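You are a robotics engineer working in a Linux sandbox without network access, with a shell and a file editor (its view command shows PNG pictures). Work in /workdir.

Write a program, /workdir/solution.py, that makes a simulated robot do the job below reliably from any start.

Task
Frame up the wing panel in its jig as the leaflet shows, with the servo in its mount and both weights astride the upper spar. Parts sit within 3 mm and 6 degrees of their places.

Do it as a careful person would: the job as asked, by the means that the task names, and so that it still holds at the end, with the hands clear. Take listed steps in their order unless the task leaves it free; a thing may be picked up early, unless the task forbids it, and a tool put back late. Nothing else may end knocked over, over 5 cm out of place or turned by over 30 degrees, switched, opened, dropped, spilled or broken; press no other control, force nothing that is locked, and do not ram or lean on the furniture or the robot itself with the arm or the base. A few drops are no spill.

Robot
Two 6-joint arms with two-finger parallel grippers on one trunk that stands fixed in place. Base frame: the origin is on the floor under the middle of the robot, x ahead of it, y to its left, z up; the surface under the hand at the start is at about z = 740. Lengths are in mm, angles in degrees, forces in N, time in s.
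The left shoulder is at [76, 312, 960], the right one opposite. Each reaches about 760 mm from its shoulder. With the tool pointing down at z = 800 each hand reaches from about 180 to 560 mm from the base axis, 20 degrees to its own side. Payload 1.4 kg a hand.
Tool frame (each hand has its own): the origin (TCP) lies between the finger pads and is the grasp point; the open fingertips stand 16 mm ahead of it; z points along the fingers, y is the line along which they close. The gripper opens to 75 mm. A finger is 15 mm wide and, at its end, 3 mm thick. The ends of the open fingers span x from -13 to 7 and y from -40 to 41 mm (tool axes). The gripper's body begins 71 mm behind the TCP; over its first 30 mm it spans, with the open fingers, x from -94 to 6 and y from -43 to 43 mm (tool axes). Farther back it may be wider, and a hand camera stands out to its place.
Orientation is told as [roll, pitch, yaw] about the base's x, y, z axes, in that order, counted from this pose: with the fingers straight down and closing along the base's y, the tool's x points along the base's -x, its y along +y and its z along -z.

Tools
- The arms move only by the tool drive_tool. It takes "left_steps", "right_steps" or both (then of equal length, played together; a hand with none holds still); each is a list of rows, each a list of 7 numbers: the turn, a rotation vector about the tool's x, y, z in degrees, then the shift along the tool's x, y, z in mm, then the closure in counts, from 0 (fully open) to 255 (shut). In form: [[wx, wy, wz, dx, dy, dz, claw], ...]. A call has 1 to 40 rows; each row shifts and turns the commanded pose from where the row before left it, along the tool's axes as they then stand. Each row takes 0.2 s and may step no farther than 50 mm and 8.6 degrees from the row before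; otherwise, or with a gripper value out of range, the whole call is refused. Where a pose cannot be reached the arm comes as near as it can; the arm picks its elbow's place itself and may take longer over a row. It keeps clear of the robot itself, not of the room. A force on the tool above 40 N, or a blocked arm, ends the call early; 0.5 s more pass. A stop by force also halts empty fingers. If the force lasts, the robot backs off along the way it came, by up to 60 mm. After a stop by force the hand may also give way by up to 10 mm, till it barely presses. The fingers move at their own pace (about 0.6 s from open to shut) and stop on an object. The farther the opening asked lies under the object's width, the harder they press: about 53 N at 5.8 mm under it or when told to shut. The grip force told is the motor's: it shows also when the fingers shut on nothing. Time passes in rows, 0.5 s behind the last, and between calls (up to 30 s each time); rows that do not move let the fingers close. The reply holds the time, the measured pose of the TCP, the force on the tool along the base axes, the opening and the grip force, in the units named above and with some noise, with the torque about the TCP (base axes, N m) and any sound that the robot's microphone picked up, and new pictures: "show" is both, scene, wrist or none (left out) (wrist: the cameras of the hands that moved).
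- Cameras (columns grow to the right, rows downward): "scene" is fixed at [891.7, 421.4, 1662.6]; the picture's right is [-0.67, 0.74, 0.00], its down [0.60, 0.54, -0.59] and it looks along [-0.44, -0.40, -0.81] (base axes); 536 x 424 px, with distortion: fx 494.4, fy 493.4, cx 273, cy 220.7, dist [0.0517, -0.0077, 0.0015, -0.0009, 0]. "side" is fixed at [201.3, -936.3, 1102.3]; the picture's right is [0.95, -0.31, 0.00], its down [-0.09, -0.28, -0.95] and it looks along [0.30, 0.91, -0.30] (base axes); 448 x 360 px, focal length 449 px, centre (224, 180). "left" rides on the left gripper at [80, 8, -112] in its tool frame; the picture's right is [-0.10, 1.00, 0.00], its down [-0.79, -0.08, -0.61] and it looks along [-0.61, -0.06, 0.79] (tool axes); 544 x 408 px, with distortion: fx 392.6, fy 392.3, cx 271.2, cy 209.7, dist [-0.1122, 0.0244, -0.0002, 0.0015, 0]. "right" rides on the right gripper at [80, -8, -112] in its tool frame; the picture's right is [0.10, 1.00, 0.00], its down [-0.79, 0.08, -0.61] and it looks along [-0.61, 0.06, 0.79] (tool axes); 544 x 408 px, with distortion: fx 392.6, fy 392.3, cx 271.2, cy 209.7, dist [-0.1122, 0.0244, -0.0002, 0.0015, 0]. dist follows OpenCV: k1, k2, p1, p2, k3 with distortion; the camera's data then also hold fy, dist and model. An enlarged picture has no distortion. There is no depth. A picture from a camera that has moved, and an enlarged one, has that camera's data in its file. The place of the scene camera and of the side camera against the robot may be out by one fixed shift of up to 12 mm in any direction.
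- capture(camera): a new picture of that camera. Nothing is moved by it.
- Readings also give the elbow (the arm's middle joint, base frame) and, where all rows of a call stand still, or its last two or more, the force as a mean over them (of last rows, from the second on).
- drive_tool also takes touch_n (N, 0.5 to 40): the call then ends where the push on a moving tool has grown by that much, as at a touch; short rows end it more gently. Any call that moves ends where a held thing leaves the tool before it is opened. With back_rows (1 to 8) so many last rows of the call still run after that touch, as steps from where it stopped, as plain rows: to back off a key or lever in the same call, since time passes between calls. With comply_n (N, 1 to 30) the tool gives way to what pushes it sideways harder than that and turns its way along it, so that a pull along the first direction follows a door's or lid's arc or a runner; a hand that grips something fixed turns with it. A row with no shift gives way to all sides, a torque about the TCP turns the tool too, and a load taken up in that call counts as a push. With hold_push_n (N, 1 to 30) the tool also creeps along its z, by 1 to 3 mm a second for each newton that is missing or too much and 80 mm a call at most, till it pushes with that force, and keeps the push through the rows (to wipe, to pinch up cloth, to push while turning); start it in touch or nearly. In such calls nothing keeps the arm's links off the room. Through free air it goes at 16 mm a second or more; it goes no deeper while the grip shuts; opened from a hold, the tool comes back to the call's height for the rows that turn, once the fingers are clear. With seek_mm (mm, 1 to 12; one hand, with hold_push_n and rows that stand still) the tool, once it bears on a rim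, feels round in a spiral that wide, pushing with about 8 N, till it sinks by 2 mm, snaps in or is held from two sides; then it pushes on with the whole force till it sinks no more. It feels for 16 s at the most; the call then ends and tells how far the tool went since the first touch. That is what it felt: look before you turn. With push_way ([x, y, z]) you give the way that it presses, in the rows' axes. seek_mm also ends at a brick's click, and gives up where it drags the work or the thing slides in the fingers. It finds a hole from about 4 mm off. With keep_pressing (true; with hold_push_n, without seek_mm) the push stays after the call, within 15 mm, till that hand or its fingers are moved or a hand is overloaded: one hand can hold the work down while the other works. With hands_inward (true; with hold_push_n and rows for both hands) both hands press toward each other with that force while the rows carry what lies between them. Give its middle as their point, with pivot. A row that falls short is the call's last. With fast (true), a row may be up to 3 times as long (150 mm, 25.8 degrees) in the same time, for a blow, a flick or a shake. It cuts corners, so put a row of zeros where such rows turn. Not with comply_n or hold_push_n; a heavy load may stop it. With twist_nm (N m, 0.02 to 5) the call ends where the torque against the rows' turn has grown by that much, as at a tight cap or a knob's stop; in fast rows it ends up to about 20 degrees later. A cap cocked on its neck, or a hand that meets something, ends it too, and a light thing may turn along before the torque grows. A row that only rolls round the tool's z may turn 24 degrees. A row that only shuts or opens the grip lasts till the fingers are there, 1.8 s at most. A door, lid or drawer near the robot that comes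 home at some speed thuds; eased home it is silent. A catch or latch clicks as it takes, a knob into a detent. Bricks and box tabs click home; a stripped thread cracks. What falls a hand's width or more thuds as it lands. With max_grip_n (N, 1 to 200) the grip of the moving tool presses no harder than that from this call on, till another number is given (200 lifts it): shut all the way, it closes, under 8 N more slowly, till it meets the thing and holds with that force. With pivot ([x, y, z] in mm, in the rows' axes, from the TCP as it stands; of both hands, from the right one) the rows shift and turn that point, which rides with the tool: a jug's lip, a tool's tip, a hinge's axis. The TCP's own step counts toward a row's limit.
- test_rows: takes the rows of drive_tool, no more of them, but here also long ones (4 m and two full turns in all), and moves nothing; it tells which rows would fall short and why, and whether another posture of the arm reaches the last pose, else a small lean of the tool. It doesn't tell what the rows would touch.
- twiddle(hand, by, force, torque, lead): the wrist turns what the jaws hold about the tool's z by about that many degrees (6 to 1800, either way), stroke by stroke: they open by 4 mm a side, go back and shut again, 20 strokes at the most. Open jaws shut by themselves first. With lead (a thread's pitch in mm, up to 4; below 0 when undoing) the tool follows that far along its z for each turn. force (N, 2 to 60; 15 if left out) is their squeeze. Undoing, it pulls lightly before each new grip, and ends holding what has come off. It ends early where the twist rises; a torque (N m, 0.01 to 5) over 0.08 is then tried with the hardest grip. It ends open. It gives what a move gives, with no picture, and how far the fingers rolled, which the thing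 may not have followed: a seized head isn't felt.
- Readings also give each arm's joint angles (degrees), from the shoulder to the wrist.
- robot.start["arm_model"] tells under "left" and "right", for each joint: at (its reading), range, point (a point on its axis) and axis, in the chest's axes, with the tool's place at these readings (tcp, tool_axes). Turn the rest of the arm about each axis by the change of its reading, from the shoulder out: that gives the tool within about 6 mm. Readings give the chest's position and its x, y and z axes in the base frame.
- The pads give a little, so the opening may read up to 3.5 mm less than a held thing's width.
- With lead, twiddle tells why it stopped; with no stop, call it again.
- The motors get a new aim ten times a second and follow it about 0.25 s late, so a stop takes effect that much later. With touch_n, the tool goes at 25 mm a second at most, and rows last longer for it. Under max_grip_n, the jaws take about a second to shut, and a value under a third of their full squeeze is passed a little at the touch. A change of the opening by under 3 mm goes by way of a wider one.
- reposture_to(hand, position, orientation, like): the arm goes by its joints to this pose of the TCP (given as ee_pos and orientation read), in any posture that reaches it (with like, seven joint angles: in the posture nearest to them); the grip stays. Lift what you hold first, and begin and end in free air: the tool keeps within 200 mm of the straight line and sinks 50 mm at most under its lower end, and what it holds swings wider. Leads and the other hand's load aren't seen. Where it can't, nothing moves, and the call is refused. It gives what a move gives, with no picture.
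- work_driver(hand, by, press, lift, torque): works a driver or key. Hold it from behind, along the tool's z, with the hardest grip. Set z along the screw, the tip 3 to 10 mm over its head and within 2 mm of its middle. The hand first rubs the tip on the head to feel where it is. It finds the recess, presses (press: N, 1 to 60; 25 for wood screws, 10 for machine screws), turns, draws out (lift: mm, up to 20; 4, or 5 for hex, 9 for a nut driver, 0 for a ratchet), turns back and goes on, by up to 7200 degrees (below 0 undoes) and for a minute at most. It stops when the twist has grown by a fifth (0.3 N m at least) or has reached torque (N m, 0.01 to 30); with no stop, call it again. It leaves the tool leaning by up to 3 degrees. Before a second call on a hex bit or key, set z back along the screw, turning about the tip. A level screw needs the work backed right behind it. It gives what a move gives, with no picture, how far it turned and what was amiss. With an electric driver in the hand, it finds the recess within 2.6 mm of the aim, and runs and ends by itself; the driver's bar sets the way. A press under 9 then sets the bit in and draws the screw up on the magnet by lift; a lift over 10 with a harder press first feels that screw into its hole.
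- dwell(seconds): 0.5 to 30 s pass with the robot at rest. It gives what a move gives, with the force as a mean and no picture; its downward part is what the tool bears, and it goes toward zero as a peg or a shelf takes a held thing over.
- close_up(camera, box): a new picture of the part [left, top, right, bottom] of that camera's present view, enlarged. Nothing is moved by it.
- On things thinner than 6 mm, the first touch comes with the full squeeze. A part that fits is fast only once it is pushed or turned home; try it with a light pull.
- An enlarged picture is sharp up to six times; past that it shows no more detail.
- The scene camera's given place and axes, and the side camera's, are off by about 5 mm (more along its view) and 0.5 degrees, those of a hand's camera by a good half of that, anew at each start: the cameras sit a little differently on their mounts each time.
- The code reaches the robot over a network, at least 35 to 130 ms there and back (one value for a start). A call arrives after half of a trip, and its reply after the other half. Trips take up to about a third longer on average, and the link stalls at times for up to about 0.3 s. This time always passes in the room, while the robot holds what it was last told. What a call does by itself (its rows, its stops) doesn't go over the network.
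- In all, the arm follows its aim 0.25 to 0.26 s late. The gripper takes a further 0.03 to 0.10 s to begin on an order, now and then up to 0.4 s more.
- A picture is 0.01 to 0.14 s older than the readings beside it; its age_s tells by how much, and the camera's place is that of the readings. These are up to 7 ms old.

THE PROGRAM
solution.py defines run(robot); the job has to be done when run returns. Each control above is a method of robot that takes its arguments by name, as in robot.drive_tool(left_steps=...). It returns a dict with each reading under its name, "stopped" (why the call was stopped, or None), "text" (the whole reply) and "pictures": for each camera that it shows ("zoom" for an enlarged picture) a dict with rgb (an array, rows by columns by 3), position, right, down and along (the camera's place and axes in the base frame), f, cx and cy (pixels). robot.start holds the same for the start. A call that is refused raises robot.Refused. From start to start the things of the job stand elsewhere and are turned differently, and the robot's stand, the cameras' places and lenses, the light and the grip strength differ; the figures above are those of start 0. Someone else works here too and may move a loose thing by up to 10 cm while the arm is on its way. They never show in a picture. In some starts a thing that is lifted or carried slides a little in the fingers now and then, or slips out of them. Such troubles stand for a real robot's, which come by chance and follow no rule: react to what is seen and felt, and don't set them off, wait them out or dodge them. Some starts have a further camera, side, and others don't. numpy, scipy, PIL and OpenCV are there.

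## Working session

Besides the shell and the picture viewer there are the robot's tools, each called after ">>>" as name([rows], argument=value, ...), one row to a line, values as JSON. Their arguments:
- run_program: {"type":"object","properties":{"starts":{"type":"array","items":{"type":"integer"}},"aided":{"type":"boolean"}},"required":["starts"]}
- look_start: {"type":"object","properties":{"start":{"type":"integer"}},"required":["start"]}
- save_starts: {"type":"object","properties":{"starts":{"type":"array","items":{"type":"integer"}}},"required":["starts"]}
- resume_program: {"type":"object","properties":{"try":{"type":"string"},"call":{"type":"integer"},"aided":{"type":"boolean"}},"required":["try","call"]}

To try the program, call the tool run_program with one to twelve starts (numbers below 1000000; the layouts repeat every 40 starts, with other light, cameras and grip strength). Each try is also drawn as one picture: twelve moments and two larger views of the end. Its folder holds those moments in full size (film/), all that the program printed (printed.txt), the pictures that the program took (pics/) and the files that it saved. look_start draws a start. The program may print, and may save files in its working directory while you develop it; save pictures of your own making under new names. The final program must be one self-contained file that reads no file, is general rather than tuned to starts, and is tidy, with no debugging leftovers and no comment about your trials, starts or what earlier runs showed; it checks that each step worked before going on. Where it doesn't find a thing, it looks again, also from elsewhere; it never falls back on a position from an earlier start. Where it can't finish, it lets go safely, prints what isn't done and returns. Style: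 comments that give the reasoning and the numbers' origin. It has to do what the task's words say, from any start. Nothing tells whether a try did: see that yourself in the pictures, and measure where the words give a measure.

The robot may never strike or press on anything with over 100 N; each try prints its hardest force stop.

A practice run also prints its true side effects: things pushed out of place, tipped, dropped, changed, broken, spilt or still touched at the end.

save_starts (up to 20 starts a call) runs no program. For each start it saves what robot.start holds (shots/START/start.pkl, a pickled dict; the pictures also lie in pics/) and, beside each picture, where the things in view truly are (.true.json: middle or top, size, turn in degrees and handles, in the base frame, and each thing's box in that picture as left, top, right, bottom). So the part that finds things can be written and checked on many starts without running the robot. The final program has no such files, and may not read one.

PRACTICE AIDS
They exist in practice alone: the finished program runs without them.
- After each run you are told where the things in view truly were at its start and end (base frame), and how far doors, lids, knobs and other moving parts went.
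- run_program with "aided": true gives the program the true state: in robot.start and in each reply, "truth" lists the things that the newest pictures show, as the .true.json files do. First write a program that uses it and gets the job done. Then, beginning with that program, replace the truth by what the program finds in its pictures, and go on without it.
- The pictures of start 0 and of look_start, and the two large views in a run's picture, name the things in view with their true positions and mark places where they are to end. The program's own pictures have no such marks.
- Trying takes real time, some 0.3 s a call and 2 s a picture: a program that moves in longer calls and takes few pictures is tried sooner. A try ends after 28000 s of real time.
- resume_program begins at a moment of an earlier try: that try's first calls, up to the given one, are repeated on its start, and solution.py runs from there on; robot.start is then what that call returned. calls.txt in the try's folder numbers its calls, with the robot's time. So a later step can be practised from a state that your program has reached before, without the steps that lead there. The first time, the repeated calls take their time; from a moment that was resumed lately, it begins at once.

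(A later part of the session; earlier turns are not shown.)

```bash
cd /workdir; cat src/50_arm.py src/60_cell.py
```

```text
# ======================================================================================
# Moving.  Friction acts joint by joint, so the arms are steered in joint space.
# ======================================================================================

SAFE_Z = 60.                             # 15 mm over the tallest thing in the finished panel


class Trouble(Exception):
    """A step did not go as planned."""


class Missing(Trouble):
    """A step cannot be done, so trying again is no use."""


class Arm:
    """One arm.  Poses given to it are true poses of the tool in the jig's frame."""

    LAG = np.array([.2, .5, .4, .4, .42, .35])     # degrees by which friction makes a joint trail its aim
    STIFFNESS = np.array([80., 80., 80., 10., 10., 10.]) * DEG      # N m a degree, from pressing on the bench

    def __init__(self, robot, side, calibration):
        start = robot.start
        self.robot, self.side, self.calibration = robot, side, calibration
        self.chain = Chain(start['arm_model'][side], np.array([0., 0., start['chest position'][2]]).round())
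        self.q = np.array(start[side + '_joint angles'])[JOINTS]
        self.aim = self.note(start)        # the commanded pose, from which the next row steps
        self.aimed, self.sag = self.q.copy(), np.zeros(6)
        self.lens = start['pictures'][side]
        self.mount = inv(self.aim) @ View(self.lens).told
        self.claw, self.load, self.parked = 0, None, False

    def note(self, reply):
        read = at(*reply[self.side + '_ee_pos'], *reply[self.side + '_orientation']) @ pose(TOOL_DOWN)
        q = self.chain.solve(read, np.array(reply[self.side + '_joint angles'])[JOINTS])[0]
        self.calibration.drift(self.side, abs(q - self.q).max())
        self.q, self.opening = q, reply[self.side + '_gripper_width']
        return read

    def tool(self, q=None):
        q = self.calibration.true_joints(self.side, self.chain, self.q if q is None else q)
        return inv(self.calibration.jig) @ self.chain.pose(q)

    def camera_mount(self):
        return self.mount @ from_twist(self.calibration.part(self.side, Calibration.MOUNT))

    def joints_for(self, T, near=None):
        """The readings at which the tool truly has this pose, or None if it is out of reach."""
        q, miss = self.chain.solve(self.calibration.jig @ T, near)
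        if miss > .2:
            return None
        reading = q
        for _ in range(2):
            reading = reading + q - self.calibration.true_joints(self.side, self.chain, reading)
        return reading

    def ease(self, T):
        """Degrees to spare at this pose; below zero if it is out of reach, or by the wall or the parked arm."""
        place = apply(self.calibration.jig, T[:3, 3])
        barred = (np.linalg.norm(place - self.chain.points[1]) > 740 or apply(T, BODY_POINTS)[:, 1].max() > TABLE_Y[1] - 15
                  or (place[1] < -300 if self.side == 'left' else place[1] > 190))
        q = None if barred else self.joints_for(T)
        return -9. if q is None else self.chain.ease(q)

    def headroom(self, T, floor=SAFE_Z, load=None):
        """By how much the hand and its load pass over the floor, the robot's chest and the leaflet."""
        points = apply(T, HAND_OUTLINE if load is None else np.vstack([HAND_OUTLINE, load]))
        in_base = apply(self.calibration.jig, points)
        over_chest = np.where(in_base[:, 0] < CHEST_FRONT + 22, in_base[:, 2] - CHEST_TOP - 22, 1e3)
        over_leaflet = np.where(abs(points[:, 1]) < 250, points[:, 2] - TABLE_Z - 2.4 * (points[:, 0] - 185), 1e3)
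        return min(points[:, 2].min() - floor, over_chest.min(), over_leaflet.min())

    def raised(self, T):
        """The pose, lifted as far as it needs for travelling with the present load."""
        load = None if self.load is None else apply(self.load.T, self.load.kind.outline)
        return shifted(T, UP * max(0, -self.headroom(T, load=load)))

    def play(self, aims, claw=None, **options):
        """Drives through joint aims, one row each."""
        self.claw, self.parked, rows = self.claw if claw is None else claw, False, []
        for q in aims:
            T = self.chain.pose(q)
            distance, angle = gap(self.aim, T)
            for left in range(int(max(distance / 48, angle / 8)) + 1, 0, -1):      # a row's limits
                step = to_twist(inv(self.aim) @ T) / left
                self.aim = self.aim @ from_twist(step)
                rows.append([*map(float, step[:3] / DEG), *map(float, step[3:]), int(self.claw)])
        self.aimed = np.array(aims[-1])
        for first in range(0, len(rows), 40):
            reply = self.robot.drive_tool(**{self.side + '_steps': rows[first:first + 40]}, **options)
            read = self.note(reply)
            if reply['stopped'] or first + 40 >= len(rows) and gap(read, self.aim)[0] > 35:
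                # The rest was not played: the command now stands about where the tool is.
                self.aim, self.aimed, self.sag = read, self.q.copy(), np.zeros(6)
                raise Trouble(f'the {self.side} arm stopped short: {reply["stopped"]}')

    def droop(self, q):
        """Degrees by which the load's weight pulls each joint off its aim."""
        if self.load is None or not self.load.kind.kg:
            return np.zeros(6)
        T, J = self.chain.jacobian(q)
        return T[2, :3] @ J[3:] / DEG * 9.81e-3 * self.load.kind.kg / self.STIFFNESS

    def follow(self, path, claw=None, free=True, **options):
        """Plays a path with each joint's aim led by its friction lag; in free air it learns the joints' sag."""
        before, aims, where = self.q, [], self.q.copy()
        lead = np.clip(self.aimed - self.q - self.sag - self.droop(self.q), -self.LAG, self.LAG)
        sense = np.zeros(6)
        for q in path:
            moves = abs(q - where) > .03
            sense, where = np.where(moves, np.sign(q - where), sense), np.where(moves, q, where)
            aims.append(where + self.sag + self.droop(q) + np.where(sense != 0, sense * self.LAG, lead))
        self.play(aims, claw, **options)
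        if free:
            lead = self.aimed - self.q - self.sag - self.droop(self.q)
            expected = np.where(abs(self.q - before) > .08, sense * self.LAG, np.clip(lead, -self.LAG, self.LAG))
            self.sag += .5 * np.clip(lead - expected, -.8, .8)

    def line(self, start, T, pace):
        """Joints from the start joints along a straight line to a pose; pace: mm a row."""
        A, path = self.tool(start), [start]
        twist, rows = to_twist(inv(A) @ T), int(gap(A, T)[0] / pace) + 1
        for share in np.arange(1, rows + 1) / rows:
            path.append(self.joints_for(A @ from_twist(twist * share), path[-1]))
            if path[-1] is None:
                raise Trouble(f'the {self.side} arm cannot reach {T[:3, 3].round()}')
        return path[1:]

    def crossing(self, start, goal, pace):
        """Joints for the way between two raised postures.

        The tool turns as the joints do, which keeps them in range.  Its point goes in a straight
        line, under an arch where the hand or its load needs one.
        """
        A, B = self.tool(start), self.tool(goal)
        distance, angle = gap(A, B)
        rows = int(np.ceil(max(distance / pace, max(angle, abs(goal - start).max()) / 5) * 1.5 + .5))
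        shares = .5 - .5 * np.cos(np.pi * np.arange(1, rows) / rows)
        joints = [start + (goal - start) * share for share in shares]
        poses = [pose(self.tool(q)[:3, :3], A[:3, 3] + (B - A)[:3, 3] * share) for q, share in zip(joints, shares)]
        lifts = [self.raised(T)[2, 3] - T[2, 3] for T in poses]
        arch = [max(lift - 15 * abs(i - k) for k, lift in enumerate(lifts)) for i in range(len(lifts))]
        on_line = [self.joints_for(shifted(T, UP * lift), q) for T, lift, q in zip(poses, arch, joints)]
        return [q if found is None else found for q, found in zip(joints, on_line)] + [goal]

    def travel(self, T, opening=None):
        """Straight up, across, and straight down to the pose."""
        top = self.joints_for(self.raised(T))
        if top is None:
            raise Trouble(f'the {self.side} arm cannot reach {T[:3, 3].round()}')
        path = self.line(self.q, self.raised(self.tool()), 12)
        path += self.crossing(path[-1], top, 40 if self.load is None else 30)
        path += self.line(top, shifted(T, 4 * UP), 10) if self.raised(T)[2, 3] > T[2, 3] + 4 else []
        self.follow(path + self.line(path[-1], T, 2.1), self.claw_for(opening))

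    def slide(self, T, pace=3., opening=None, free=True):
        """A short, straight and slow move."""
        self.follow(self.line(self.q, T, pace), self.claw_for(opening), free)

    @staticmethod
    def claw_for(opening):
        if opening is not None:
            return int(round(np.interp(opening, (0, 12.3, 28, 51.1, 75), (255, 215, 160, 80, 0))))

    def trim(self, T, points, weights):
        """The joints' step that brings points of the tool to where the pose has them, and the miss it removes.

        Shoulder and elbow move in jerks of half a degree and the first joint has play,
        so small misses are left to the wrist.
        """
        now, J = self.tool(), self.chain.jacobian(self.q)[1]
        miss = ((apply(T, points) - apply(now, points)) * weights).ravel()
        J = np.vstack([np.array(weights)[:, None] * now[:3, :3] @ (J[3:] - cross_matrix(p) @ J[:3]) for p in points])
        step = np.linalg.solve(J.T @ J + .02 * np.eye(6), J.T @ miss)
        J = J * (abs(step) > (.3, .4, .4, 0, 0, 0))
        step = np.linalg.solve(J.T @ J + .02 * np.eye(6), J.T @ miss)
        return step, np.linalg.norm((J @ step).reshape(-1, 3)[:, :2], axis=1).max()

    def settle(self, T, points, weights, tolerance):
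        """Trims by the readings; returns the miss that there was at first."""
        misses = []
        while len(misses) < 5:
            step, miss = self.trim(T, points, weights)
            misses.append(miss)
            if miss < tolerance:
                break
            self.follow([self.q + step / 2, self.q + step])
        return misses[0]

    def grip(self):
        """25 N holds a weight ten times over and spares the balsa."""
        self.play([self.aimed] * 3, 255, max_grip_n=25)

    def release(self, opening):
        """Takes the pressure off while the fingers open, so that the hand does not jump."""
        self.load = None
        self.follow([self.q] * 3, self.claw_for(opening), free=False)

    def park(self):
        """Beside the robot and over the chest, out of the other arm's way."""
        if not self.parked:
            self.travel(inv(self.calibration.jig) @ at(280, 370 if self.side == 'left' else -480, 970) @ pose(TOOL_DOWN))
            self.parked = True


# ======================================================================================
# The work cell: what lies where, and looking at it with the hands' cameras.
# ======================================================================================

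class Thing:
    """A part.  Its pose T is in the jig's frame, in the tool's while a hand holds it, and None while it is lost."""

    def __init__(self, kind, T=None):
        self.kind, self.T = kind, T
        self.holder, self.placed, self.last_seen = None, False, None

    def where(self):
        return self.T if self.holder is None else self.holder.tool() @ self.T

    def middle(self):
        return apply(self.where(), self.kind.middle)

    def lose(self):
        self.last_seen = self.middle()
        if self.holder is not None:
            self.holder.load = None
        self.T, self.holder, self.placed = None, None, False


class Shot:
    """A hand camera's picture, with the camera's pose in the jig's frame and that pose's covariance."""

    def __init__(self, arm, zoom=1., toward=(0., 0.)):
        height, width = arm.lens['rgb'].shape[:2]
        half = np.array([width, height]) / 2 / zoom
        middle = np.clip(np.array(toward) * arm.lens['f'] + (arm.lens['cx'], arm.lens['cy']),
                         half, (width, height) - half)
        frame = np.r_[middle - half, middle + half].round().astype(int).tolist()
        self.arm, self.view = arm, View(arm.robot.close_up(camera=arm.side, box=frame)['pictures']['zoom'])
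        arm.q = arm.chain.solve(self.view.told @ inv(arm.mount), arm.q)[0]
        self.refresh()

    def refresh(self):
        calibration = self.arm.calibration
        self.T, self.H = calibration.camera(self.arm.side, self.arm.chain, self.arm.mount, self.arm.q)
        self.cov = self.H @ calibration.cov @ self.H.T

    def pixels(self, points):
        return self.view.project(apply(inv(self.T), points))

    def ground(self, pixels, z):
        """Where the rays through pixels meet the level z."""
        rays = self.view.rays(pixels) @ self.T[:3, :3].T
        return self.T[:3, 3] + rays * (z - self.T[2, 3]) / np.minimum(rays[..., 2:], -.05)


class Relief:
    """The height of solids round a point, as drawn from far above at two pixels a millimetre."""

    def __init__(self, things, middle):
        far = 1e5
        view = View(dict(rgb=np.zeros((720, 720, 3)), f=2 * far, cx=360, cy=360, position=(*middle[:2], far),
                         right=(1, 0, 0), down=(0, -1, 0), along=(0, 0, -1)))
        nearness = Drawing(view, [(solid, inv(view.told) @ T) for solid, T in things], -UP).nearness
        self.middle = np.array(middle[:2])
        self.grown = {0: np.maximum(far - 1 / np.maximum(nearness, .5 / far), TABLE_Z).astype(np.float32)}

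    def under(self, points, margin=0.):
        """The greatest height within the margin round each point."""
        if margin not in self.grown:
            size = int(4 * margin) + 1
            self.grown[margin] = cv2.dilate(self.grown[0], np.ones((size, size)))
        column, row = np.clip((points[:, :2] - self.middle) * (2, -2) + 360.5, 0, 719).astype(int).T
        return self.grown[margin][row, column]

    def clearance(self, points, margin=0.):
        return (points[:, 2] - self.under(points, margin)).min()


def floored(information, degrees, mm):
    """Information that claims no more than this accuracy."""
    return np.linalg.solve(np.eye(6) + information @ spread(degrees, mm), information)


def likeliest(backdrop, solid, T, covs):
    """Tracks with ever looser covariances; a looser one wins only if it explains clearly more."""
    best = track(backdrop, solid, T, covs[0])
    for cov in covs[1:]:
        other = track(backdrop, solid, T, cov)
        if other.merit() > best.merit() + 8 + .05 * best.count:
            best = other
    return best


class Cell:
    def __init__(self, robot):
        self.calibration = Calibration()
        self.arms = self.left, self.right = [Arm(robot, side, self.calibration) for side in ('left', 'right')]
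        self.things = []

    def take_turn(self, arm):
        """The arms work one at a time."""
        (self.left if arm is self.right else self.right).park()
        return arm

    def lying(self, without=None):
        return [(t.kind.solid, t.T) for t in self.things if t.T is not None and not t.holder and t is not without]

    def relief(self, middle, without=None):
        return Relief([(JIG, np.eye(4)), (MAT, np.eye(4))] + self.lying(without), middle)

    def backdrop(self, shot, without=None, camera=None):
        """All that is known to be about, but for one thing or the jig, as the camera sees it."""
        into = inv(shot.T if camera is None else camera)
        bench = [(MAT, np.eye(4)), (CHEST, inv(self.calibration.jig))] + [(JIG, np.eye(4))] * (without is not JIG)
        things = [(solid, into @ T) for solid, T in bench + self.lying(without)]
        for arm in self.arms:
            tool = inv(shot.T) @ arm.tool()
            things += [(fingers_solid(arm.opening), tool), (WRIST, tool)]
            if arm.load is not None and arm.load is not without:
                things.append((arm.load.kind.solid, tool @ arm.load.T))
        return Drawing(shot.view, things, into[:3, 2])

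    def learn_from_jig(self, shot):
        """Corrects the calibration by what the picture shows of the jig; False if it shows too little."""
        seen, view = inv(shot.T), shot.view
        cov = carried(shot.T, shot.cov) + spread(.03, .15)
        best = Sighting(seen, cov)
        if np.trace(shot.cov[3:, 3:]) < 12 ** 2:
            best = track(self.backdrop(shot, JIG), JIG, seen, 2 * cov)
        if not best.good(.6, 60):          # too far out for the edges: begin with the blue clips
            red, blue, light = view.hues()
            spots = np.array([patch.mean(0) for patch in blobs((blue - red > .55) & (light > 25), 6)])
            if len(spots) >= 6:
                for T in match_spots(view, spots, CLIPS, seen, 1.5 * cov + carried(shot.T, spread(1, 2))):
                    other = track(self.backdrop(shot, JIG, inv(T)), JIG, T, spread(.7, 1.5))
                    best = max(best, other, key=Sighting.merit) if best.count else other
        if not best.good(.6, 60):
            return False
        information = floored(best.information, .03, .1)
        back = adjoint(inv(best.T))
        self.calibration.update(shot.H, to_twist(seen @ inv(best.T)), back.T @ information @ back)
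        shot.refresh()
        return True

    def learn_from_fingers(self, arm):
        """Finds the open fingers in the hand's own camera, which tells how that camera sits on the hand."""
        shot, seen = Shot(arm, 2., (0, .08)), inv(arm.camera_mount())
        backdrop = Drawing(shot.view, [(WRIST, seen)], shot.T[2, :3])
        best = track(backdrop, fingers_solid(arm.opening, 'black'), seen, spread(.5, 2.5))
        if best.good(.6, 80):
            H, back = np.zeros_like(shot.H), adjoint(inv(best.T))
            H[:, self.calibration.first[arm.side] + Calibration.MOUNT] = np.eye(6)
            self.calibration.update(H, to_twist(seen @ inv(best.T)), back.T @ floored(best.information, 1, .2) @ back)
        return best.good(.6, 80)

    def look(self, arm, zoom=1., toward=None):
        """A picture, enlarged toward a point of the jig's frame if one is given."""
        if toward is not None:
            toward = apply(inv(arm.tool() @ arm.camera_mount()), toward)
        shot = Shot(arm, zoom, (0., 0.) if toward is None else toward[:2] / toward[2])
        shot.sees_jig = self.learn_from_jig(shot)
        return shot

    def vantage(self, point, distance, yaws, lean=-10):
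        """An arm, and a pose from which its camera has the point above the fingers; earlier yaws are preferred."""
        options = [(abs(pitch - lean) / 20 + rank / 2 + arm.parked, arm, yaw, pitch) for arm in self.arms
                   for rank, yaw in enumerate(yaws) for pitch in range(-40, 41, 10)]
        for _, arm, yaw, pitch in sorted(options, key=lambda option: option[0]):
            spot = apply(arm.mount, distance * np.array([0, -.26, .965]))
            T = at(*point, yaw=yaw) @ at(pitch=pitch) @ pose(TOOL_DOWN) @ at(*-spot)
            eye, target = apply(self.calibration.jig, [(T @ arm.mount)[:3, 3], point])
            past_chest = np.interp(CHEST_TOP, (target[2], eye[2]), (target[0], eye[0])) > CHEST_FRONT + 25
            if past_chest and arm.headroom(T) > -10 and arm.ease(T) > 4:
                return arm, T
        raise Trouble(f'no hand can look at {np.round(point)}')

    def look_at(self, point, distance, zoom=1., yaws=(0, 30, -30, 60, -60, 90, -90), lean=-10):
        arm, T = self.vantage(point, distance, yaws, lean)
        self.take_turn(arm).travel(T, 0)
        return self.look(arm, zoom, point)

    def sight(self, shot, backdrop, kind, T, covs):
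        """Tracks a part expected at T in the jig's frame, allowing for the camera's own uncertainty."""
        seen = inv(shot.T) @ T
        sighting = likeliest(backdrop, kind.solid, seen, [cov + carried(inv(seen), shot.cov) for cov in covs])
        sighting.T = shot.T @ sighting.T
        return sighting

    def locate(self, shot, thing):
        """Updates a lying part's pose; False if it isn't seen about where it was."""
        kind = thing.kind
        sighting = self.sight(shot, self.backdrop(shot, thing), kind, thing.T, [kind.LYING, kind.ASKEW])
        if sighting.good():
            thing.T = sighting.T
        return sighting.good()

    def watch_load(self, shot):
        """Updates the pose of the part in the fingers, which may have slid between the pads."""
        thing, mount = shot.arm.load, shot.arm.camera_mount()
        about_tips = inv(thing.gripped) @ FINGERTIP
        covs = [carried(about_tips, cov) for cov in (spread([1, .3, 1], [.6, .5, .6]), spread([1, 7, 1], [4, .5, 4]))]
        sighting = likeliest(self.backdrop(shot, thing), thing.kind.solid, inv(mount) @ thing.gripped, covs)
        if sighting.good(.45, 20):
            thing.T = mount @ sighting.T
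        return sighting.good(.45, 20)

    def find_jig(self):
        """Both hands look at the jig from a few sides, which gives its place and the errors of their joints."""
        calibration = self.calibration
        self.left.travel(inv(calibration.jig) @ at(280, 370, 970) @ pose(TOOL_DOWN), 36)
        for x, y in (340, -110), (380, -20), (300, -200), (420, -150), (280, 30):
            self.right.travel(inv(calibration.jig) @ at(x, y, 960) @ pose(TOOL_DOWN), 36)
            if self.look(self.right).sees_jig:
                break
        else:
            raise Trouble('the jig was not found')
        for arm, looks in ((self.right, ((-60, -30, 80, 0), (-30, -50, 80, 70), (-90, -90, 130, -20))),
                           (self.left, ((-100, 150, 120, -15), (-70, 150, 90, -70), (-90, 120, 80, 10)))):
            seen, knows_fingers = 0, False
            for x, y, z, yaw in looks:
                if seen < 2 or not knows_fingers:
                    self.take_turn(arm).travel(at(x, y, z, 0, -15, yaw) @ pose(TOOL_DOWN), 36)
                    knows_fingers = knows_fingers or self.learn_from_fingers(arm)
                    seen += self.look(arm).sees_jig
            if not seen or not knows_fingers:
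                raise Trouble(f'the {arm.side} camera could not be matched to the jig and the fingers')
```

```bash
cd /workdir; cat src/65_finding.py src/70_planning.py
```

```text
# ======================================================================================
# Finding parts: first in the racks, else by colour anywhere on the bench.
# ======================================================================================

NEAR_STRIP = [(-165, y, MAT_Z) for y in (110, 330, -110, -330)] + [(-20, 500, MAT_Z)]      # where small parts tend to lie
ELSEWHERE = [(-30, y, MAT_Z) for y in (-530, -690, -310, 0, 310)] + [(110, y, MAT_Z) for y in (-520, -200, 200, 480)]


def hue_masks(view):
    """Which pixels pass each colour test; the limits lie midway between the paints' measured hues."""
    red, blue, light = view.hues()
    around = cv2.medianBlur(np.clip(light, 0, 255).astype(np.uint8), 2 * int(view.f / 9) + 1)
    masks = dict(red=(red > .5) & (blue > -.3), brass=(blue < -.6) & (red < .45), wood=red - blue > .2)
    bright = cv2.dilate((masks['red'] | masks['brass']).astype(np.uint8), np.ones((9, 9))) > 0      # these cast shadows
    masks['dark'] = (light < .55 * np.maximum(around, np.median(light))) & (abs(red) < .2) & (abs(blue) < .25) & ~bright
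    return masks


def footprint(points):
    """The convex outline of points on a level, anticlockwise."""
    return cv2.convexHull(points[:, :2].astype(np.float32))[:, 0].astype(float)


class Finder(Cell):
    def __init__(self, robot):
        super().__init__(robot)
        self.leads = []                    # (hue, point, area) of patches that have not been looked into

    def patches(self, shot, hue, backdrop):
        """(points on the level just over the mat, area in mm2) of each patch of a hue that nothing known explains."""
        known = ~np.isin(backdrop.paint, [PAINT[paint] for paint in ('unknown', 'mat', 'plate')])
        if hue == 'dark':
            known |= backdrop.paint == PAINT['plate']
        mask = hue_masks(shot.view)[hue] & (cv2.dilate(known.astype(np.uint8), np.ones((5, 5))) == 0)
        mask = cv2.morphologyEx(mask.astype(np.uint8), cv2.MORPH_OPEN, np.ones((3, 3)))
        size = 2 * int(shot.view.f / 150) + 1
        found = []
        for pixels in blobs(cv2.morphologyEx(mask, cv2.MORPH_CLOSE, np.ones((size, size))), 30):
            points = shot.ground(pixels, MAT_Z + 7)
            depth = apply(inv(shot.T), points)[:, 2]
            area = (depth ** 3).sum() / shot.view.f ** 2 / (shot.T[2, 3] - MAT_Z - 7)
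            x, y, _ = points.mean(0)
            if 50 < area < 15000 and TABLE_X[0] < x < TABLE_X[1] and TABLE_Y[0] < y < TABLE_Y[1]:
                found.append((points[::len(points) // 300 + 1], area))
        return found

    def guesses(self, shot, kind, points, area):
        """Poses, best first, in which the part's outline would cover a patch."""
        centre = points.mean(0)
        axis = np.linalg.svd(points[:, :2] - centre[:2], full_matrices=False)[2][0]
        ring = np.array([(np.cos(a), np.sin(a), 0) for a in np.arange(12) * 30 * DEG])
        heights = self.relief(centre).under(centre + 16 * ring)
        tilts = [np.eye(3)]
        if np.ptp(heights) > 6 and isinstance(kind, Block):      # it may lean on an edge, such as the mat's
            downhill = -(heights - heights.mean()) @ ring
            tilts += [turn(np.cross(UP, downhill) / max(np.linalg.norm(downhill), 1e-9) * a * DEG) for a in (15, 30)]
        slope = np.degrees(np.arctan2(axis[1], axis[0]))
        yaws = range(0, 360, 15) if isinstance(kind, Block) else slope + np.arange(0, 360, 90)
        spots, scored = kind.solid.corners - kind.middle, []
        for R in [lean @ (at(yaw=yaw) @ rest)[:3, :3] for rest in kind.RESTS for lean in tilts
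                  for yaw in yaws[:len(yaws) // (1 + kind.reversible)]]:
            middle = shot.ground(shot.pixels(centre), np.median(heights) - (spots @ R[2]).min())
            outline = footprint(shot.ground(shot.pixels(middle + spots @ R.T), centre[2]))
            sides = (np.roll(outline, -1, 0) - outline)[:, ::-1] * (1, -1)
            size = cv2.contourArea(outline.astype(np.float32))
            along, reach = points[:, :2] @ axis, outline @ axis
            # A patch may be cut short or joined to another, so the part may lie at either end of it.
            ends = along.min() - reach.min(), along.max() - reach.max()
            for shift in (np.mean(ends), *(ends if abs(ends[0] - ends[1]) > 12 else ())):
                inside = (((points[:, None, :2] - outline - shift * axis) * sides).sum(2) < 0).all(1).mean() * area
                T = pose(R, middle + np.r_[shift * axis, 0]) @ at(*-kind.middle)
                scored.append((inside / (area + size - inside), T))
        return [T for _, T in sorted(scored, key=lambda item: -item[0])]

    def identify(self, shot, thing, near):
        """Fits the part to the patch nearest to a point."""
        kind, backdrop = thing.kind, self.backdrop(shot)
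        patches = [patch for patch in self.patches(shot, kind.hue, backdrop) if patch[1] > 150]
        if not patches:
            return False
        points, area = min(patches, key=lambda patch: np.linalg.norm(patch[0] - near, axis=1).min() - patch[1] / 50)
        # The outline gives the direction to the part better than the distance.
        ray = points.mean(0) - shot.T[:3, 3]
        tried, sightings = [], []
        for T in self.guesses(shot, kind, points, area):
            if len(tried) < kind.GUESSES and all(gap(T, other)[0] > 8 or gap(T, other)[1] > 20 for other in tried):
                tried.append(T)
                cov, way = carried(at(*kind.middle), kind.GUESSED), T[:3, :3].T @ ray / np.linalg.norm(ray)
                cov[3:, 3:] += np.outer(way, way) * 6 ** 2
                rough = track(backdrop, kind.solid, inv(shot.T) @ T, cov)
                sightings.append(track(backdrop, kind.solid, rough.T, cov / 9))
        best = max(sightings, key=Sighting.merit)
        if best.good(.6, 60):
            thing.T = shot.T @ best.T
        return best.good(.6, 60)

    def inspect(self, thing, lead):
        """Looks closely at a patch, from a second side if need be."""
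        _, point, _, slope = lead
        for side in range(2):
            if isinstance(thing.kind, Strip):      # the strip is to run across the picture
                across = (slope - 90 + 90) % 180 - 90
                yaws = [across + turn_by for turn_by in (0, 180, -180, 20, -20)]
                shot = self.look_at(point, 300, 1, yaws, (-10, -30)[side])
            else:
                yaws = (0, 30, -30, 60, -60, 90, -90) if side == 0 else (75, -75, 100, -100, 50, -50)
                shot = self.look_at(point, 220, 2.2 if isinstance(thing.kind, Block) else 1.3, yaws)
            if self.identify(shot, thing, point):
                return True
        return False

    def survey(self, point):
        """Notes the unexplained patches round a point."""
        shot = self.look_at(point, 380, lean=0)
        backdrop = self.backdrop(shot)
        for hue in {thing.kind.hue for thing in self.things if thing.T is None}:
            for points, area in self.patches(shot, hue, backdrop):
                x, y = np.linalg.svd(points[:, :2] - points[:, :2].mean(0), full_matrices=False)[2][0]
                self.leads.append((hue, points.mean(0), area, np.degrees(np.arctan2(y, x))))

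    def follow_leads(self, thing, least):
        """Looks into the patches of the part's hue that have at least this share of its size, largest first."""
        kind = thing.kind
        sides = np.sort(kind.size)
        fitting = [lead for lead in self.leads if lead[0] == kind.hue
                   and least * sides[0] * sides[2] < lead[2] < 5 * sides[1] * sides[2]]
        for lead in sorted(fitting, key=lambda lead: -lead[2]):
            if any(lead is other for other in self.leads):
                found = self.inspect(thing, lead)
                merged = found and lead[2] > 2.3 * sides[1] * sides[2]      # two weights side by side
                self.leads = [other for other in self.leads if merged or other[0] != kind.hue
                              or np.linalg.norm(other[1] - lead[1]) > 25]
                if found:
                    return True
        return False

    def find(self, thing):
        """Searches the bench, beginning where the part was last seen."""
        spots = NEAR_STRIP + ELSEWHERE if isinstance(thing.kind, Block) else ELSEWHERE + NEAR_STRIP
        if thing.last_seen is not None:
            x, y, _ = thing.last_seen
            spots = [(x + ahead, y, MAT_Z) for ahead in (20, -70, 110)] + sorted(spots, key=lambda spot: abs(spot[1] - y))
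            self.leads = []
        for spot in [None] + spots:
            try:
                if spot is not None:
                    self.survey(spot)
                if self.follow_leads(thing, .6):
                    return
            except Trouble as trouble:
                print(trouble)
        if not self.follow_leads(thing, .1):
            raise Missing(f'the {thing.kind.name} was not found')

    def stock_ribs(self):
        """Tells the ribs in their rack apart by colour."""
        ribs = [Thing(BALSA_RIB, at(RACK_X, y, MAT_Z)) for y in RACK_SLOTS]
        self.things += ribs
        unsure = list(ribs)
        for yaws in (-25, 0, 25), (25, 45, 0), (-50, -70):
            if unsure:
                shot = self.look_at((20, np.mean([rib.T[1, 3] for rib in unsure]), 0), 270, yaws=yaws)
                red, blue, _ = shot.view.hues()
                for rib in list(unsure):
                    backdrop = self.backdrop(shot, rib)
                    own = Drawing(shot.view, [(rib.kind.solid, inv(shot.T) @ rib.T)], backdrop.up, backdrop).face
                    own = cv2.erode((own != backdrop.face).astype(np.uint8), np.ones((3, 3))) > 0
                    if own.sum() > 150 and np.median((red - blue)[own]) > .15:
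                        rib.kind = min((BALSA_RIB, BROWN_RIB, ORANGE_RIB),
                                       key=lambda kind: abs(kind.redness - np.median(red[own])))
                        unsure.remove(rib)
        self.things = [thing for thing in self.things if thing not in unsure]

    def stock_strips(self):
        """Tries each kind of strip on each lane of their rack."""
        shot = self.look_at((-120, np.mean(LANES), 0), 270)
        backdrop = self.backdrop(shot)
        for y in LANES:
            T = at(LANE_X, y, LANE_Z, yaw=90)
            tries = [(self.sight(shot, backdrop, kind, T, [kind.LYING]), kind)
                     for kind in (SPRUCE_SPAR, CARBON_SPAR, LEADING_EDGE, TRAILING_EDGE)]
            sighting, kind = max(tries, key=lambda item: item[0].share * item[0].good())
            if sighting.good():
                self.things.append(Thing(kind, sighting.T))

    def take_stock(self):
        self.stock_ribs()
        self.stock_strips()
        for kind, count in KIT.items():
            self.things += [Thing(kind) for _ in range(count - sum(thing.kind is kind for thing in self.things))]


# ======================================================================================
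# Planning: which hand grips where, and where a part is set down in between if it must be.
# ======================================================================================

class Place:
    """A pose for a part.  rise: how far over it the part is lined up, 3 mm clear of what guides it in."""

    def __init__(self, T, rise, tolerance=.3):
        self.T, self.rise, self.tolerance = T, rise, tolerance

    def ways(self, kind):
        return [self, Place(self.T @ at(yaw=180), self.rise, self.tolerance)] if kind.reversible else [self]

    def holds(self, thing):
        """Whether the part sits here, with a third of the allowed 3 mm and 6 degrees to spare."""
        kind = thing.kind
        for way in self.ways(kind):
            misses = apply(thing.T, kind.corners) - apply(way.T, kind.corners)
            if np.linalg.norm(misses.mean(0)) < 2 and abs(misses[:, 2]).max() < 2.5 and gap(thing.T, way.T)[1] < 4:
                return True
        return False


class Station:
    """What it costs each hand to hold a part with each grasp at one pose."""

    def __init__(self, relief, kind, T, taking):
        self.relief, self.kind, self.T, self.taking = relief, kind, T, taking
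        self.rooms, self.eases = {}, {}

    def room(self, grasp):
        """The cost of the fingers' nearness to other things, and by how much they can open."""
        if grasp not in self.rooms:
            tool = self.T @ grasp.tool
            self.rooms[grasp] = np.inf, 0.
            if tool[2, 2] < -np.cos(50 * DEG) and abs(tool[2, 1]) < np.sin(38 * DEG):
                def clear(spare, margin):
                    points = FINGER_POINTS + np.sign(FINGER_POINTS) * (0, (grasp.width + spare) / 2, 0)
                    return self.relief.clearance(apply(tool, points), margin) > .9
                if clear(-.6, 0):
                    spares = self.kind.SPARES if self.taking else (8., 5.)
                    spare = next((spare for spare in spares if clear(spare, 1.5)), None)
                    cost = 4 + 6 * self.taking if spare is None else 3 * (1 - spare / spares[0])
                    self.rooms[grasp] = cost + 2 * (not clear(0, 1.5)), spare or spares[-1]
        return self.rooms[grasp]

    def ease(self, arm, grasp):
        """The cost of nearness to the arm's limits, there and at the height of travel."""
        if (arm, grasp) not in self.eases:
            tool = self.T @ grasp.tool
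            ease = arm.ease(tool) if arm.headroom(tool, -np.inf) >= 0 else -9
            if ease > 1:
                ease = min(ease, arm.ease(shifted(tool, UP * (SAFE_Z + 10 - min(self.T[2, 3], 20)))) + 3)
            self.eases[arm, grasp] = 12 / (ease + 1) if ease > 1 else np.inf
        return self.eases[arm, grasp]


class Move:
    def __init__(self, cost=np.inf, arm=None, grasp=None, start=None, end=None, place=None):
        self.cost, self.arm, self.grasp, self.place, self.final = cost, arm, grasp, place, True
        if grasp is not None:
            self.opening, self.parting = (grasp.width + station.room(grasp)[1] for station in (start, end))


class Planner(Finder):
    def best_move(self, start, end, place):
        best = Move()
        for grasp in start.kind.grasps:
            if grasp.cost < best.cost and start.room(grasp)[0] < np.inf:
                cost = grasp.cost + start.room(grasp)[0] + end.room(grasp)[0]
                for arm in self.arms:
                    if cost < best.cost and cost + end.ease(arm, grasp) < best.cost:
                        total = cost + end.ease(arm, grasp) + start.ease(arm, grasp)
                        if total < best.cost:
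                            best = Move(total, arm, grasp, start, end, place)
        return best

    def stopovers(self, thing):
        """Free places where a part can stand between two grasps."""
        if isinstance(thing.kind, Rib):
            places = ([Place(at(0, y, 0), 11) for y in SLOTS[1:-1]]
                      + [Place(at(RACK_X, y, MAT_Z), 11) for y in RACK_SLOTS[:4]])
        elif isinstance(thing.kind, Strip):
            places = [Place(at(LANE_X, y, LANE_Z, yaw=yaw), 6, 1) for y in LANES[1:5] for yaw in (90, -90)]
        else:
            places = [Place(at(-150, y, MAT_Z, yaw=yaw), 7, 1.5) for y in sorted(range(-150, 320, 45), key=abs)
                      for yaw in (0, 180, 90, -90, 45, -45, 135, -135)]
        others = [other for other in self.things if other.T is not None and other is not thing
                  and not (isinstance(thing.kind, Rib) and isinstance(other.kind, Strip))]
        berth = 55 if isinstance(thing.kind, Block) else 15
        return [place for place in places if gap(place.T, thing.T) > (10, 0) or gap(place.T, thing.T)[1] > 20
                if all(np.linalg.norm(apply(other.T, other.kind.outline)[:, :2] - place.T[:2, 3], axis=1).min() > berth
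                       and np.linalg.norm(other.T[:2, 3] - place.T[:2, 3]) > berth for other in others)]

    def plan(self, thing, place):
        """The next move toward a place: direct if that is easy, else by way of a stopover."""
        kind, T = thing.kind, thing.T
        lowest = apply(T, kind.solid.corners)[:, 2].min()
        for level in MAT_Z, TABLE_Z:       # far from the jig the height is seen a few mm wrong
            if abs(lowest - level) < 6:
                T = shifted(T, UP * (level - lowest))
        start = Station(self.relief(T[:3, 3], thing), kind, T, True)
        relief = self.relief(place.T[:3, 3], thing)
        ends = [(Station(relief, kind, way.T, False), way) for way in place.ways(kind)]
        best = min((self.best_move(start, *end) for end in ends), key=lambda move: move.cost)
        cheapest, reliefs = best.cost, {}
        for stop in self.stopovers(thing):
            if cheapest < 12:
                break
            key = tuple(stop.T[:2, 3])
            reliefs[key] = reliefs.get(key) or self.relief(stop.T[:3, 3], thing)
            onward = min(self.best_move(Station(reliefs[key], kind, stop.T, True), *end).cost for end in ends)
            if onward + 3 < cheapest:
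                first = self.best_move(start, Station(reliefs[key], kind, stop.T, False), stop)
                if first.cost + onward + 3 < cheapest:
                    best, cheapest = first, first.cost + onward + 3
                    best.final = False
        if best.grasp is None:
            raise Missing(f'no hand can grip the {kind.name} where it lies')
        return best
```

```bash
cd /workdir; cat src/80_handling.py src/90_job.py dev/dv.py dev/tplan.py
```

```text
# ======================================================================================
# Picking up and putting in.
# ======================================================================================

class Handler(Planner):
    def pick(self, thing, move):
        arm, grasp, kind, planned = self.take_turn(move.arm), move.grasp, thing.kind, thing.T
        tips = np.array([apply(FINGERTIP, (x, y * move.opening / 2, 0)) for x in (-7, 7) for y in (-1, 1)])
        rise = apply(thing.T, kind.solid.corners)[:, 2].max() + 10 - apply(thing.T @ grasp.tool, tips)[:, 2].min()
        arm.travel(shifted(thing.T @ grasp.tool, rise * UP), move.opening)
        for height, allowed in (rise, 6), (0, 3):
            for _ in range(3):
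                if not self.locate(self.look(arm), thing):
                    thing.lose()
                    raise Trouble(f'the {kind.name} is not where it was')
                if gap(thing.T, planned)[0] > 15 or gap(thing.T, planned)[1] > 10:
                    raise Trouble(f'the {kind.name} has moved')
                tool = shifted(thing.T @ grasp.tool, height * UP)
                off = gap(arm.tool(), tool)[0]
                if off > (1.5 if height else 1):
                    arm.slide(tool, 2)
                if off < allowed:
                    break
            if height:
                arm.slide(thing.T @ grasp.tool, 2.5)
        # The pads will square the part up and centre it; the rest of the miss stays.
        nominal = grasp.tool @ FINGERTIP
        miss = to_twist(inv(nominal) @ inv(thing.T) @ arm.tool() @ FINGERTIP) * (0, 1, 0, 1, 0, 1)
        arm.grip()
        if not grasp.width - 4.5 < arm.opening < grasp.width + 2:
            arm.release(move.opening)
            raise Trouble(f'the fingers closed to {arm.opening:.1f} mm on the {kind.name}')
        thing.T = thing.gripped = FINGERTIP @ inv(nominal @ from_twist(miss))
        thing.holder, arm.load = arm, thing
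        arm.slide(shifted(arm.tool(), 14 * UP), 2.5, free=False)

    def line_up(self, arm, T, tolerance):
        """Brings the held part to a pose by sight."""
        thing = arm.load
        for _ in range(5):
            if not self.watch_load(self.look(arm)):
                raise Trouble(f'the {thing.kind.name} is not seen in the fingers')
            tool = T @ inv(thing.T)
            if gap(arm.tool(), tool)[0] > 3:
                arm.slide(tool, 2)
            elif arm.settle(tool, apply(thing.T, thing.kind.corners), thing.kind.WEIGHTS, tolerance) < 2.5 * tolerance:
                return

    def seat(self, arm, T):
        """Lowers the held part straight down, and wiggles it if it stays high; True if it is home."""
        thing = arm.load
        home = (T @ inv(thing.T))[2, 3]
        # The arm gives 0.45 N a millimetre: 3 mm press lightly, and a load's own weight comes on top.
        pressed = shifted(arm.tool(), UP * (home - arm.tool()[2, 3] - 3 - 22 * thing.kind.kg))
        arm.slide(pressed, 2, free=False)
        for size in 1.5, 3:
            if arm.tool()[2, 3] < home + 1.2:
                break
            path = [arm.joints_for(pressed, arm.q)]
            for x, y, yaw in (1, 0, 0), (-1, 0, 0), (0, 1, .3), (0, -1, -.3), (0, 0, 0):
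                turned = pose(at(yaw=yaw * size)[:3, :3] @ pressed[:3, :3], pressed[:3, 3])
                path += arm.line(path[-1], shifted(turned, (x * size, y * size, 0)), 1.5)
            arm.follow(path, free=False)
        return arm.tool()[2, 3] < home + 1.2

    def let_go(self, arm, opening):
        thing = arm.load
        thing.T, thing.holder = thing.where(), None
        arm.release(opening)
        arm.slide(shifted(arm.tool(), 22 * UP), 2.5)

    def put(self, move):
        arm, place = move.arm, move.place
        thing, high = arm.load, max(place.rise + 5, 33 - place.T[2, 3])      # the fences are 26 mm high
        arm.travel(shifted(place.T, high * UP) @ inv(thing.T))
        self.line_up(arm, shifted(place.T, high * UP), max(place.tolerance, 1))
        for _ in range(5):
            arm.slide(shifted(place.T, place.rise * UP) @ inv(thing.T), 2.5)
            self.line_up(arm, shifted(place.T, place.rise * UP), place.tolerance)
            if self.seat(arm, place.T):
                break
            arm.slide(shifted(arm.tool(), (place.rise + 3) * UP), 2.5, free=False)
        else:
            self.seat(arm, place.T)
        self.let_go(arm, move.parting)

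    def check(self, thing, arm=None):
        """Looks at where a part has come to lie."""
        for again in False, True:
            if isinstance(thing.kind, Strip):
                shot = self.look_at(thing.middle(), 275, yaws=(0, 15, -15), lean=-25 if again else -10)
            elif again or arm is None:
                shot = self.look_at(thing.middle(), 220, 1.4, (35, -35, 60, -60, 0))
            else:
                arm.slide(shifted(arm.tool(), 12 * UP), 6, min(thing.kind.size[:2]) + 30)
                shot = self.look(arm)
            if self.locate(shot, thing):
                return
        thing.lose()


# ======================================================================================
# The job, in the leaflet's order.
# ======================================================================================

def rib_steps(kind, slots):
    """Far slots come first, so that the near ones are still free for handing a rib from one arm to the other."""
    return [(f'{kind.name} in slot {slot}', kind, Place(at(0, SLOTS[slot - 1], 0), 11)) for slot in slots]


STEPS = [('lower spar', SPRUCE_SPAR, Place(at(SPAR_X, 0, 0), 9)),
         *rib_steps(BROWN_RIB, (1, 2)), *rib_steps(ORANGE_RIB, (6, 5)), *rib_steps(BALSA_RIB, (9, 8, 7, 4, 3)),
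         # Its rounded nose finds the stops, so it is aimed a little toward them.
         ('leading edge', LEADING_EDGE, Place(at(-82, 0, 0), 16)),
         ('trailing edge', TRAILING_EDGE, Place(at(88.5, 0, 0), 11)),
         ('front carbon spar', CARBON_SPAR, Place(at(CARBON_X[0], 0, NOTCH_FLOORS[CARBON_X[0]]), 10.5)),
         ('rear carbon spar', CARBON_SPAR, Place(at(CARBON_X[1], 0, NOTCH_FLOORS[CARBON_X[1]]), 10)),
         ('upper spar', SPRUCE_SPAR, Place(at(SPAR_X, 0, NOTCH_FLOORS[SPAR_X]), 11)),
         ('servo mount', MOUNT, Place(at(RECESS_X, -19, 10), 12.5)),
         ('servo', SERVO, Place(at(RECESS_X, -19, 5.7), 18.5)),
         ('weight by the root', WEIGHT, Place(at(SPAR_X, 95, 18), 13)),
         ('weight by the tip', WEIGHT, Place(at(SPAR_X, -133, 18), 13))]


class Job(Handler):
    def push_out(self, thing):
        """Pushes the trailing edge down the ribs' tails until it drops in between them and the stops.

        Its place lies too far out for an upright tool, and nothing there would guide it in from above.
        """
        start = apply(thing.T, thing.kind.corners)[:, 0].min() - 6
        for arm, y, lean in [(arm, y, lean) for lean in (-30, -40) for y in (-19, 19) for arm in self.arms[::-1]]:
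            # The open fingers stand in two gaps between ribs and push with their far corners.
            first, last = (at(x, y, 10.5, pitch=lean) @ pose(TOOL_DOWN) @ at(6.5) @ inv(FINGERTIP) for x in (start, 78))
            if arm.ease(last) > 3:
                self.take_turn(arm).travel(shifted(first, 30 * UP), 73)
                self.look(arm)
                arm.slide(shifted(first, 27 * UP))
                arm.slide(first)
                self.look(arm)
                arm.slide(first)
                arm.slide(last, 1.5, free=False)
                arm.slide(shifted(last, (-10, 0, 3)), free=False)
                thing.T = at(88.5, 0, 0)
                return
        raise Missing('no hand reaches the trailing edge\'s place')

    def advance(self, thing, place):
        """One move of a part toward its place."""
        if thing.T is None:
            self.find(thing)
        if isinstance(thing.kind, Block):      # its neighbours must be known before the fingers go down
            for other in self.things:
                if other.T is None and isinstance(other.kind, Block):
                    self.find(other)
        on_tails = Place(at(54, 0, rib_height(41)), 6, .7)
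        if thing.kind is TRAILING_EDGE and np.linalg.norm((thing.T[:3, 3] - (65, 0, 10)) / (30, 3, 12)) < 1:
            self.push_out(thing)
            return self.check(thing)
        move = self.plan(thing, on_tails if thing.kind is TRAILING_EDGE else place)
        self.pick(thing, move)
        self.put(move)
        if move.final and thing.kind is not TRAILING_EDGE:
            self.check(thing, move.arm)

    def recover(self):
        """Empties the hands and lifts them."""
        for arm in self.arms:
            if arm.load is not None:
                thing = arm.load
                arm.release(arm.opening + 10)
                thing.lose()
            if not arm.parked:
                arm.slide(arm.raised(arm.tool()), 5)

    def install(self, kind, place):
        spare = [thing for thing in self.things if thing.kind is kind and not thing.placed]
        thing = min(spare, key=lambda t: 1e4 if t.T is None else np.linalg.norm(t.T[:3, 3] - place.T[:3, 3]))
        for _ in range(8):
            try:
                self.advance(thing, place)
            except Missing:
                raise
            except Trouble as trouble:
                print(trouble)
                self.recover()
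            if thing.T is not None and place.holds(thing):
                thing.placed = True
                return
        raise Missing(f'the {kind.name} would not go in')


def run(robot):
    job, done = Job(robot), 0
    try:
        job.find_jig()
        job.take_stock()
        for _, kind, place in STEPS:
            job.install(kind, place)
            done += 1
    except Trouble as trouble:
        print(trouble)
    for arm in job.arms:
        arm.park()
    print('The panel is framed up.' if done == len(STEPS) else 'Not done: ' + ', '.join(step[0] for step in STEPS[done:]))
import numpy as np, cv2, pickle, glob, json, time, os, sys
np.set_printoptions(precision=2,suppress=True,linewidth=170)
for f in sorted(glob.glob('/workdir/src/*.py')): exec(compile(open(f).read(),f,'exec'),globals())
def overlay(view,edges_list,scale=2):
    im=cv2.resize(view.rgb.astype(np.uint8),None,fx=scale,fy=scale,interpolation=cv2.INTER_CUBIC)[...,::-1].copy()
    for s in edges_list:
        if not hasattr(s,'edges'): continue
        e=s.edges; P=view.project(e.points)
        for p,f in zip(P,s.found):
            cv2.circle(im,tuple(np.round(((p+.5)*scale-.5)*8).astype(int)),8,(0,255,0) if f else (0,0,255),-1,cv2.LINE_AA,3)
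    return im
def sheet(ims,cols,out='/workdir/pics/m.png',scale=1):
    if scale!=1: ims=[cv2.resize(i,None,fx=scale,fy=scale,interpolation=cv2.INTER_AREA) for i in ims]
    h=max(i.shape[0] for i in ims);w=max(i.shape[1] for i in ims)
    W=np.zeros((h*((len(ims)+cols-1)//cols),w*cols,3),np.uint8)
    for k,i in enumerate(ims): W[h*(k//cols):h*(k//cols)+i.shape[0],w*(k%cols):w*(k%cols)+i.shape[1]]=i
    cv2.imwrite(out,W)
class Fake:
    def __init__(s,n): s.start=pickle.load(open(f'/workdir/shots/{n}/start.pkl','rb'))
import sys; sys.path.insert(0,'/workdir/dev')
from dv import *
order=[BALSA_RIB,ORANGE_RIB,BROWN_RIB,BALSA_RIB,BALSA_RIB,ORANGE_RIB,BALSA_RIB,BROWN_RIB,BALSA_RIB]
def world(x,y):
    j=Job(Fake(0)); j.calibration.jig=at(x,y,766); j.calibration.state[:]=0
    j.things=[Thing(k,at(35,yy,-14)) for k,yy in zip(order,RACK_SLOTS)]+[Thing(k,at(-35,yy,-2,yaw=90)) for k,yy in zip((SPRUCE_SPAR,CARBON_SPAR,SPRUCE_SPAR,CARBON_SPAR,LEADING_EDGE,TRAILING_EDGE),LANES)]
    j.things+=[Thing(MOUNT,at(-180,90,-14,yaw=50)),Thing(SERVO,at(-200,-100,-20,pitch=-90,yaw=10)),Thing(WEIGHT,at(-185,265,-14,yaw=30)),Thing(WEIGHT,at(-26,491,-26,yaw=100))]
    return j
def describe(m):
    t=m.grasp.tool@FINGERTIP; R=(m.place.T@m.grasp.tool)[:3,:3]@TOOL_DOWN; e=Rotation.from_matrix(R).as_euler('xyz',degrees=True)
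    return '%s(%.0f,%.0f,%.1f)p%.0f y%.0f c%.1f%s'%(m.arm.side[0].upper(),*t[:3,3],e[1],e[2],m.cost,'' if m.final else '>%.0f'%m.place.T[1,3])
if __name__=='__main__':
  for x,y in eval(sys.argv[1]):
    j=world(x,y); t0=time.time(); out=[]
    for name,kind,place in STEPS:
        th=min([t for t in j.things if t.kind is kind and not t.placed],key=lambda t:np.linalg.norm(t.T[:3,3]-place.T[:3,3])); o=[]
        for k in range(3):
            try: m=j.plan(th,Place(at(54,0,rib_height(41)),6,.7) if kind is TRAILING_EDGE else place)
            except Trouble as e: o.append('FAIL'); break
            o.append(describe(m)); th.T=m.place.T
            if m.final: break
        th.T=place.T; th.placed=True; out.append(name.replace(' rib in slot','')[:9]+':'+' '.join(o))
    print((x,y),round(time.time()-t0),'s',' | '.join(out))
```

View /workdir/start0/pics/000_scene.png

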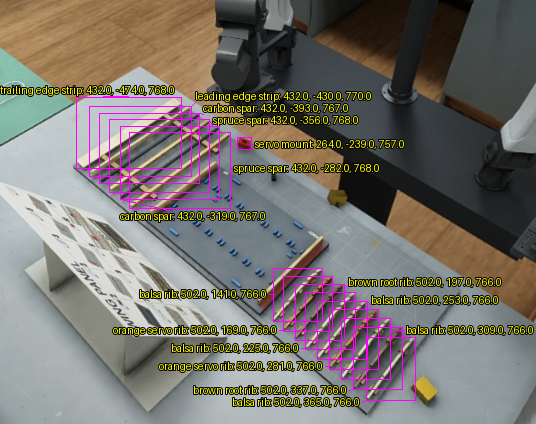

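```bash
cd /workdir; head -12 runs/013_start2/calls.txt | cut -c1-200; ls runs/013_start2 | head; ls runs/013_start2/pics | head -5; cat dev/xlib.py | head -40; du -sh runs; df -h . | tail -1
```

```text
1 1.2 s drive_tool
2 6.8 s drive_tool
3 6.9 s close_up
4 10.6 s drive_tool
5 10.7 s close_up
6 10.9 s close_up
7 16.5 s drive_tool
8 16.6 s close_up
9 22.3 s drive_tool
10 27.7 s drive_tool
11 27.8 s close_up
12 28.2 s close_up
calls.txt
film
film.png
log.pkl
pics
printed.txt
solution.py
000_left.json
000_left.png
000_right.json
000_right.png
000_scene.json
import numpy as np, pickle, time
from scipy.spatial.transform import Rotation as Rot
R0=np.diag([-1.,1,-1])
def rpy2R(o): return Rot.from_euler('xyz',o,degrees=True).as_matrix()@R0
def R2rpy(R): return Rot.from_matrix(R@R0).as_euler('xyz',degrees=True)
LOG=[]
class X:
    def __init__(s,robot):
        s.r=robot; s.last=robot.start
        s.cmd={h:(np.array(s.last[h+'_ee_pos']),rpy2R(s.last[h+'_orientation'])) for h in ('left','right')}
        s.claw={'left':0,'right':0}
        LOG.append(('start',None,robot.start))
    def rows(s,h,p,R,step=30,turn=6,n=None):
        p0,Ra=s.cmd[h]; p=np.array(p,float)
        rv=Rot.from_matrix(Ra.T@R).as_rotvec()
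        n=n or max(1,int(np.ceil(max(np.linalg.norm(p-p0)/step,np.degrees(np.linalg.norm(rv))/turn))))
        rows=[];Rc=Ra
        for i in range(n):
            rows.append([*map(float,np.degrees(rv)/n),*map(float,Rc.T@(p-p0)/n),s.claw[h]])
            Rc=Rc@Rot.from_rotvec(rv/n).as_matrix()
        s.cmd[h]=(p,R)
        return rows
    def go(s,h,p,o,still=1,quiet=False,step=30,turn=6,**kw):
        rows=s.rows(h,p,rpy2R(o),step,turn)+[[0,0,0,0,0,0,s.claw[h]]]*still
        r=s.r.drive_tool(**{h+'_steps':rows},**kw); s.last=r
        LOG.append(('go',(h,p,o,s.claw[h]),r))
        if not quiet: print(h,'cmd',np.round(p,1),np.round(o,1),'err',np.round(np.array(r[h+'_ee_pos'])-p,1),np.round(np.array(r[h+'_orientation'])-o,1),'F',r[h+'_ft_force'],'q',r[h+'_joint angles'],'w',r[h+'_gripper_width'],'t',r['t'],r['stopped'])
        return r
    def cap(s,h):
        r=s.r.capture(camera=h); LOG.append(('cap',h,r)); return r
    def zoom(s,h,box):
        r=s.r.close_up(camera=h,box=[int(b) for b in box]); LOG.append(('zoom',(h,box),r)); return r
    def tiles(s,h,box,nx,ny):
        l,t,r,b=box
        for j in range(ny):
            for i in range(nx):
                s.zoom(h,[l+(r-l)*i/nx,t+(b-t)*j/ny,l+(r-l)*(i+1)/nx,t+(b-t)*(j+1)/ny])
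    def save(s): pickle.dump(LOG,open('log.pkl','wb'))
140M	runs
/dev/vda        252G  1.7G   80G   3% /
```

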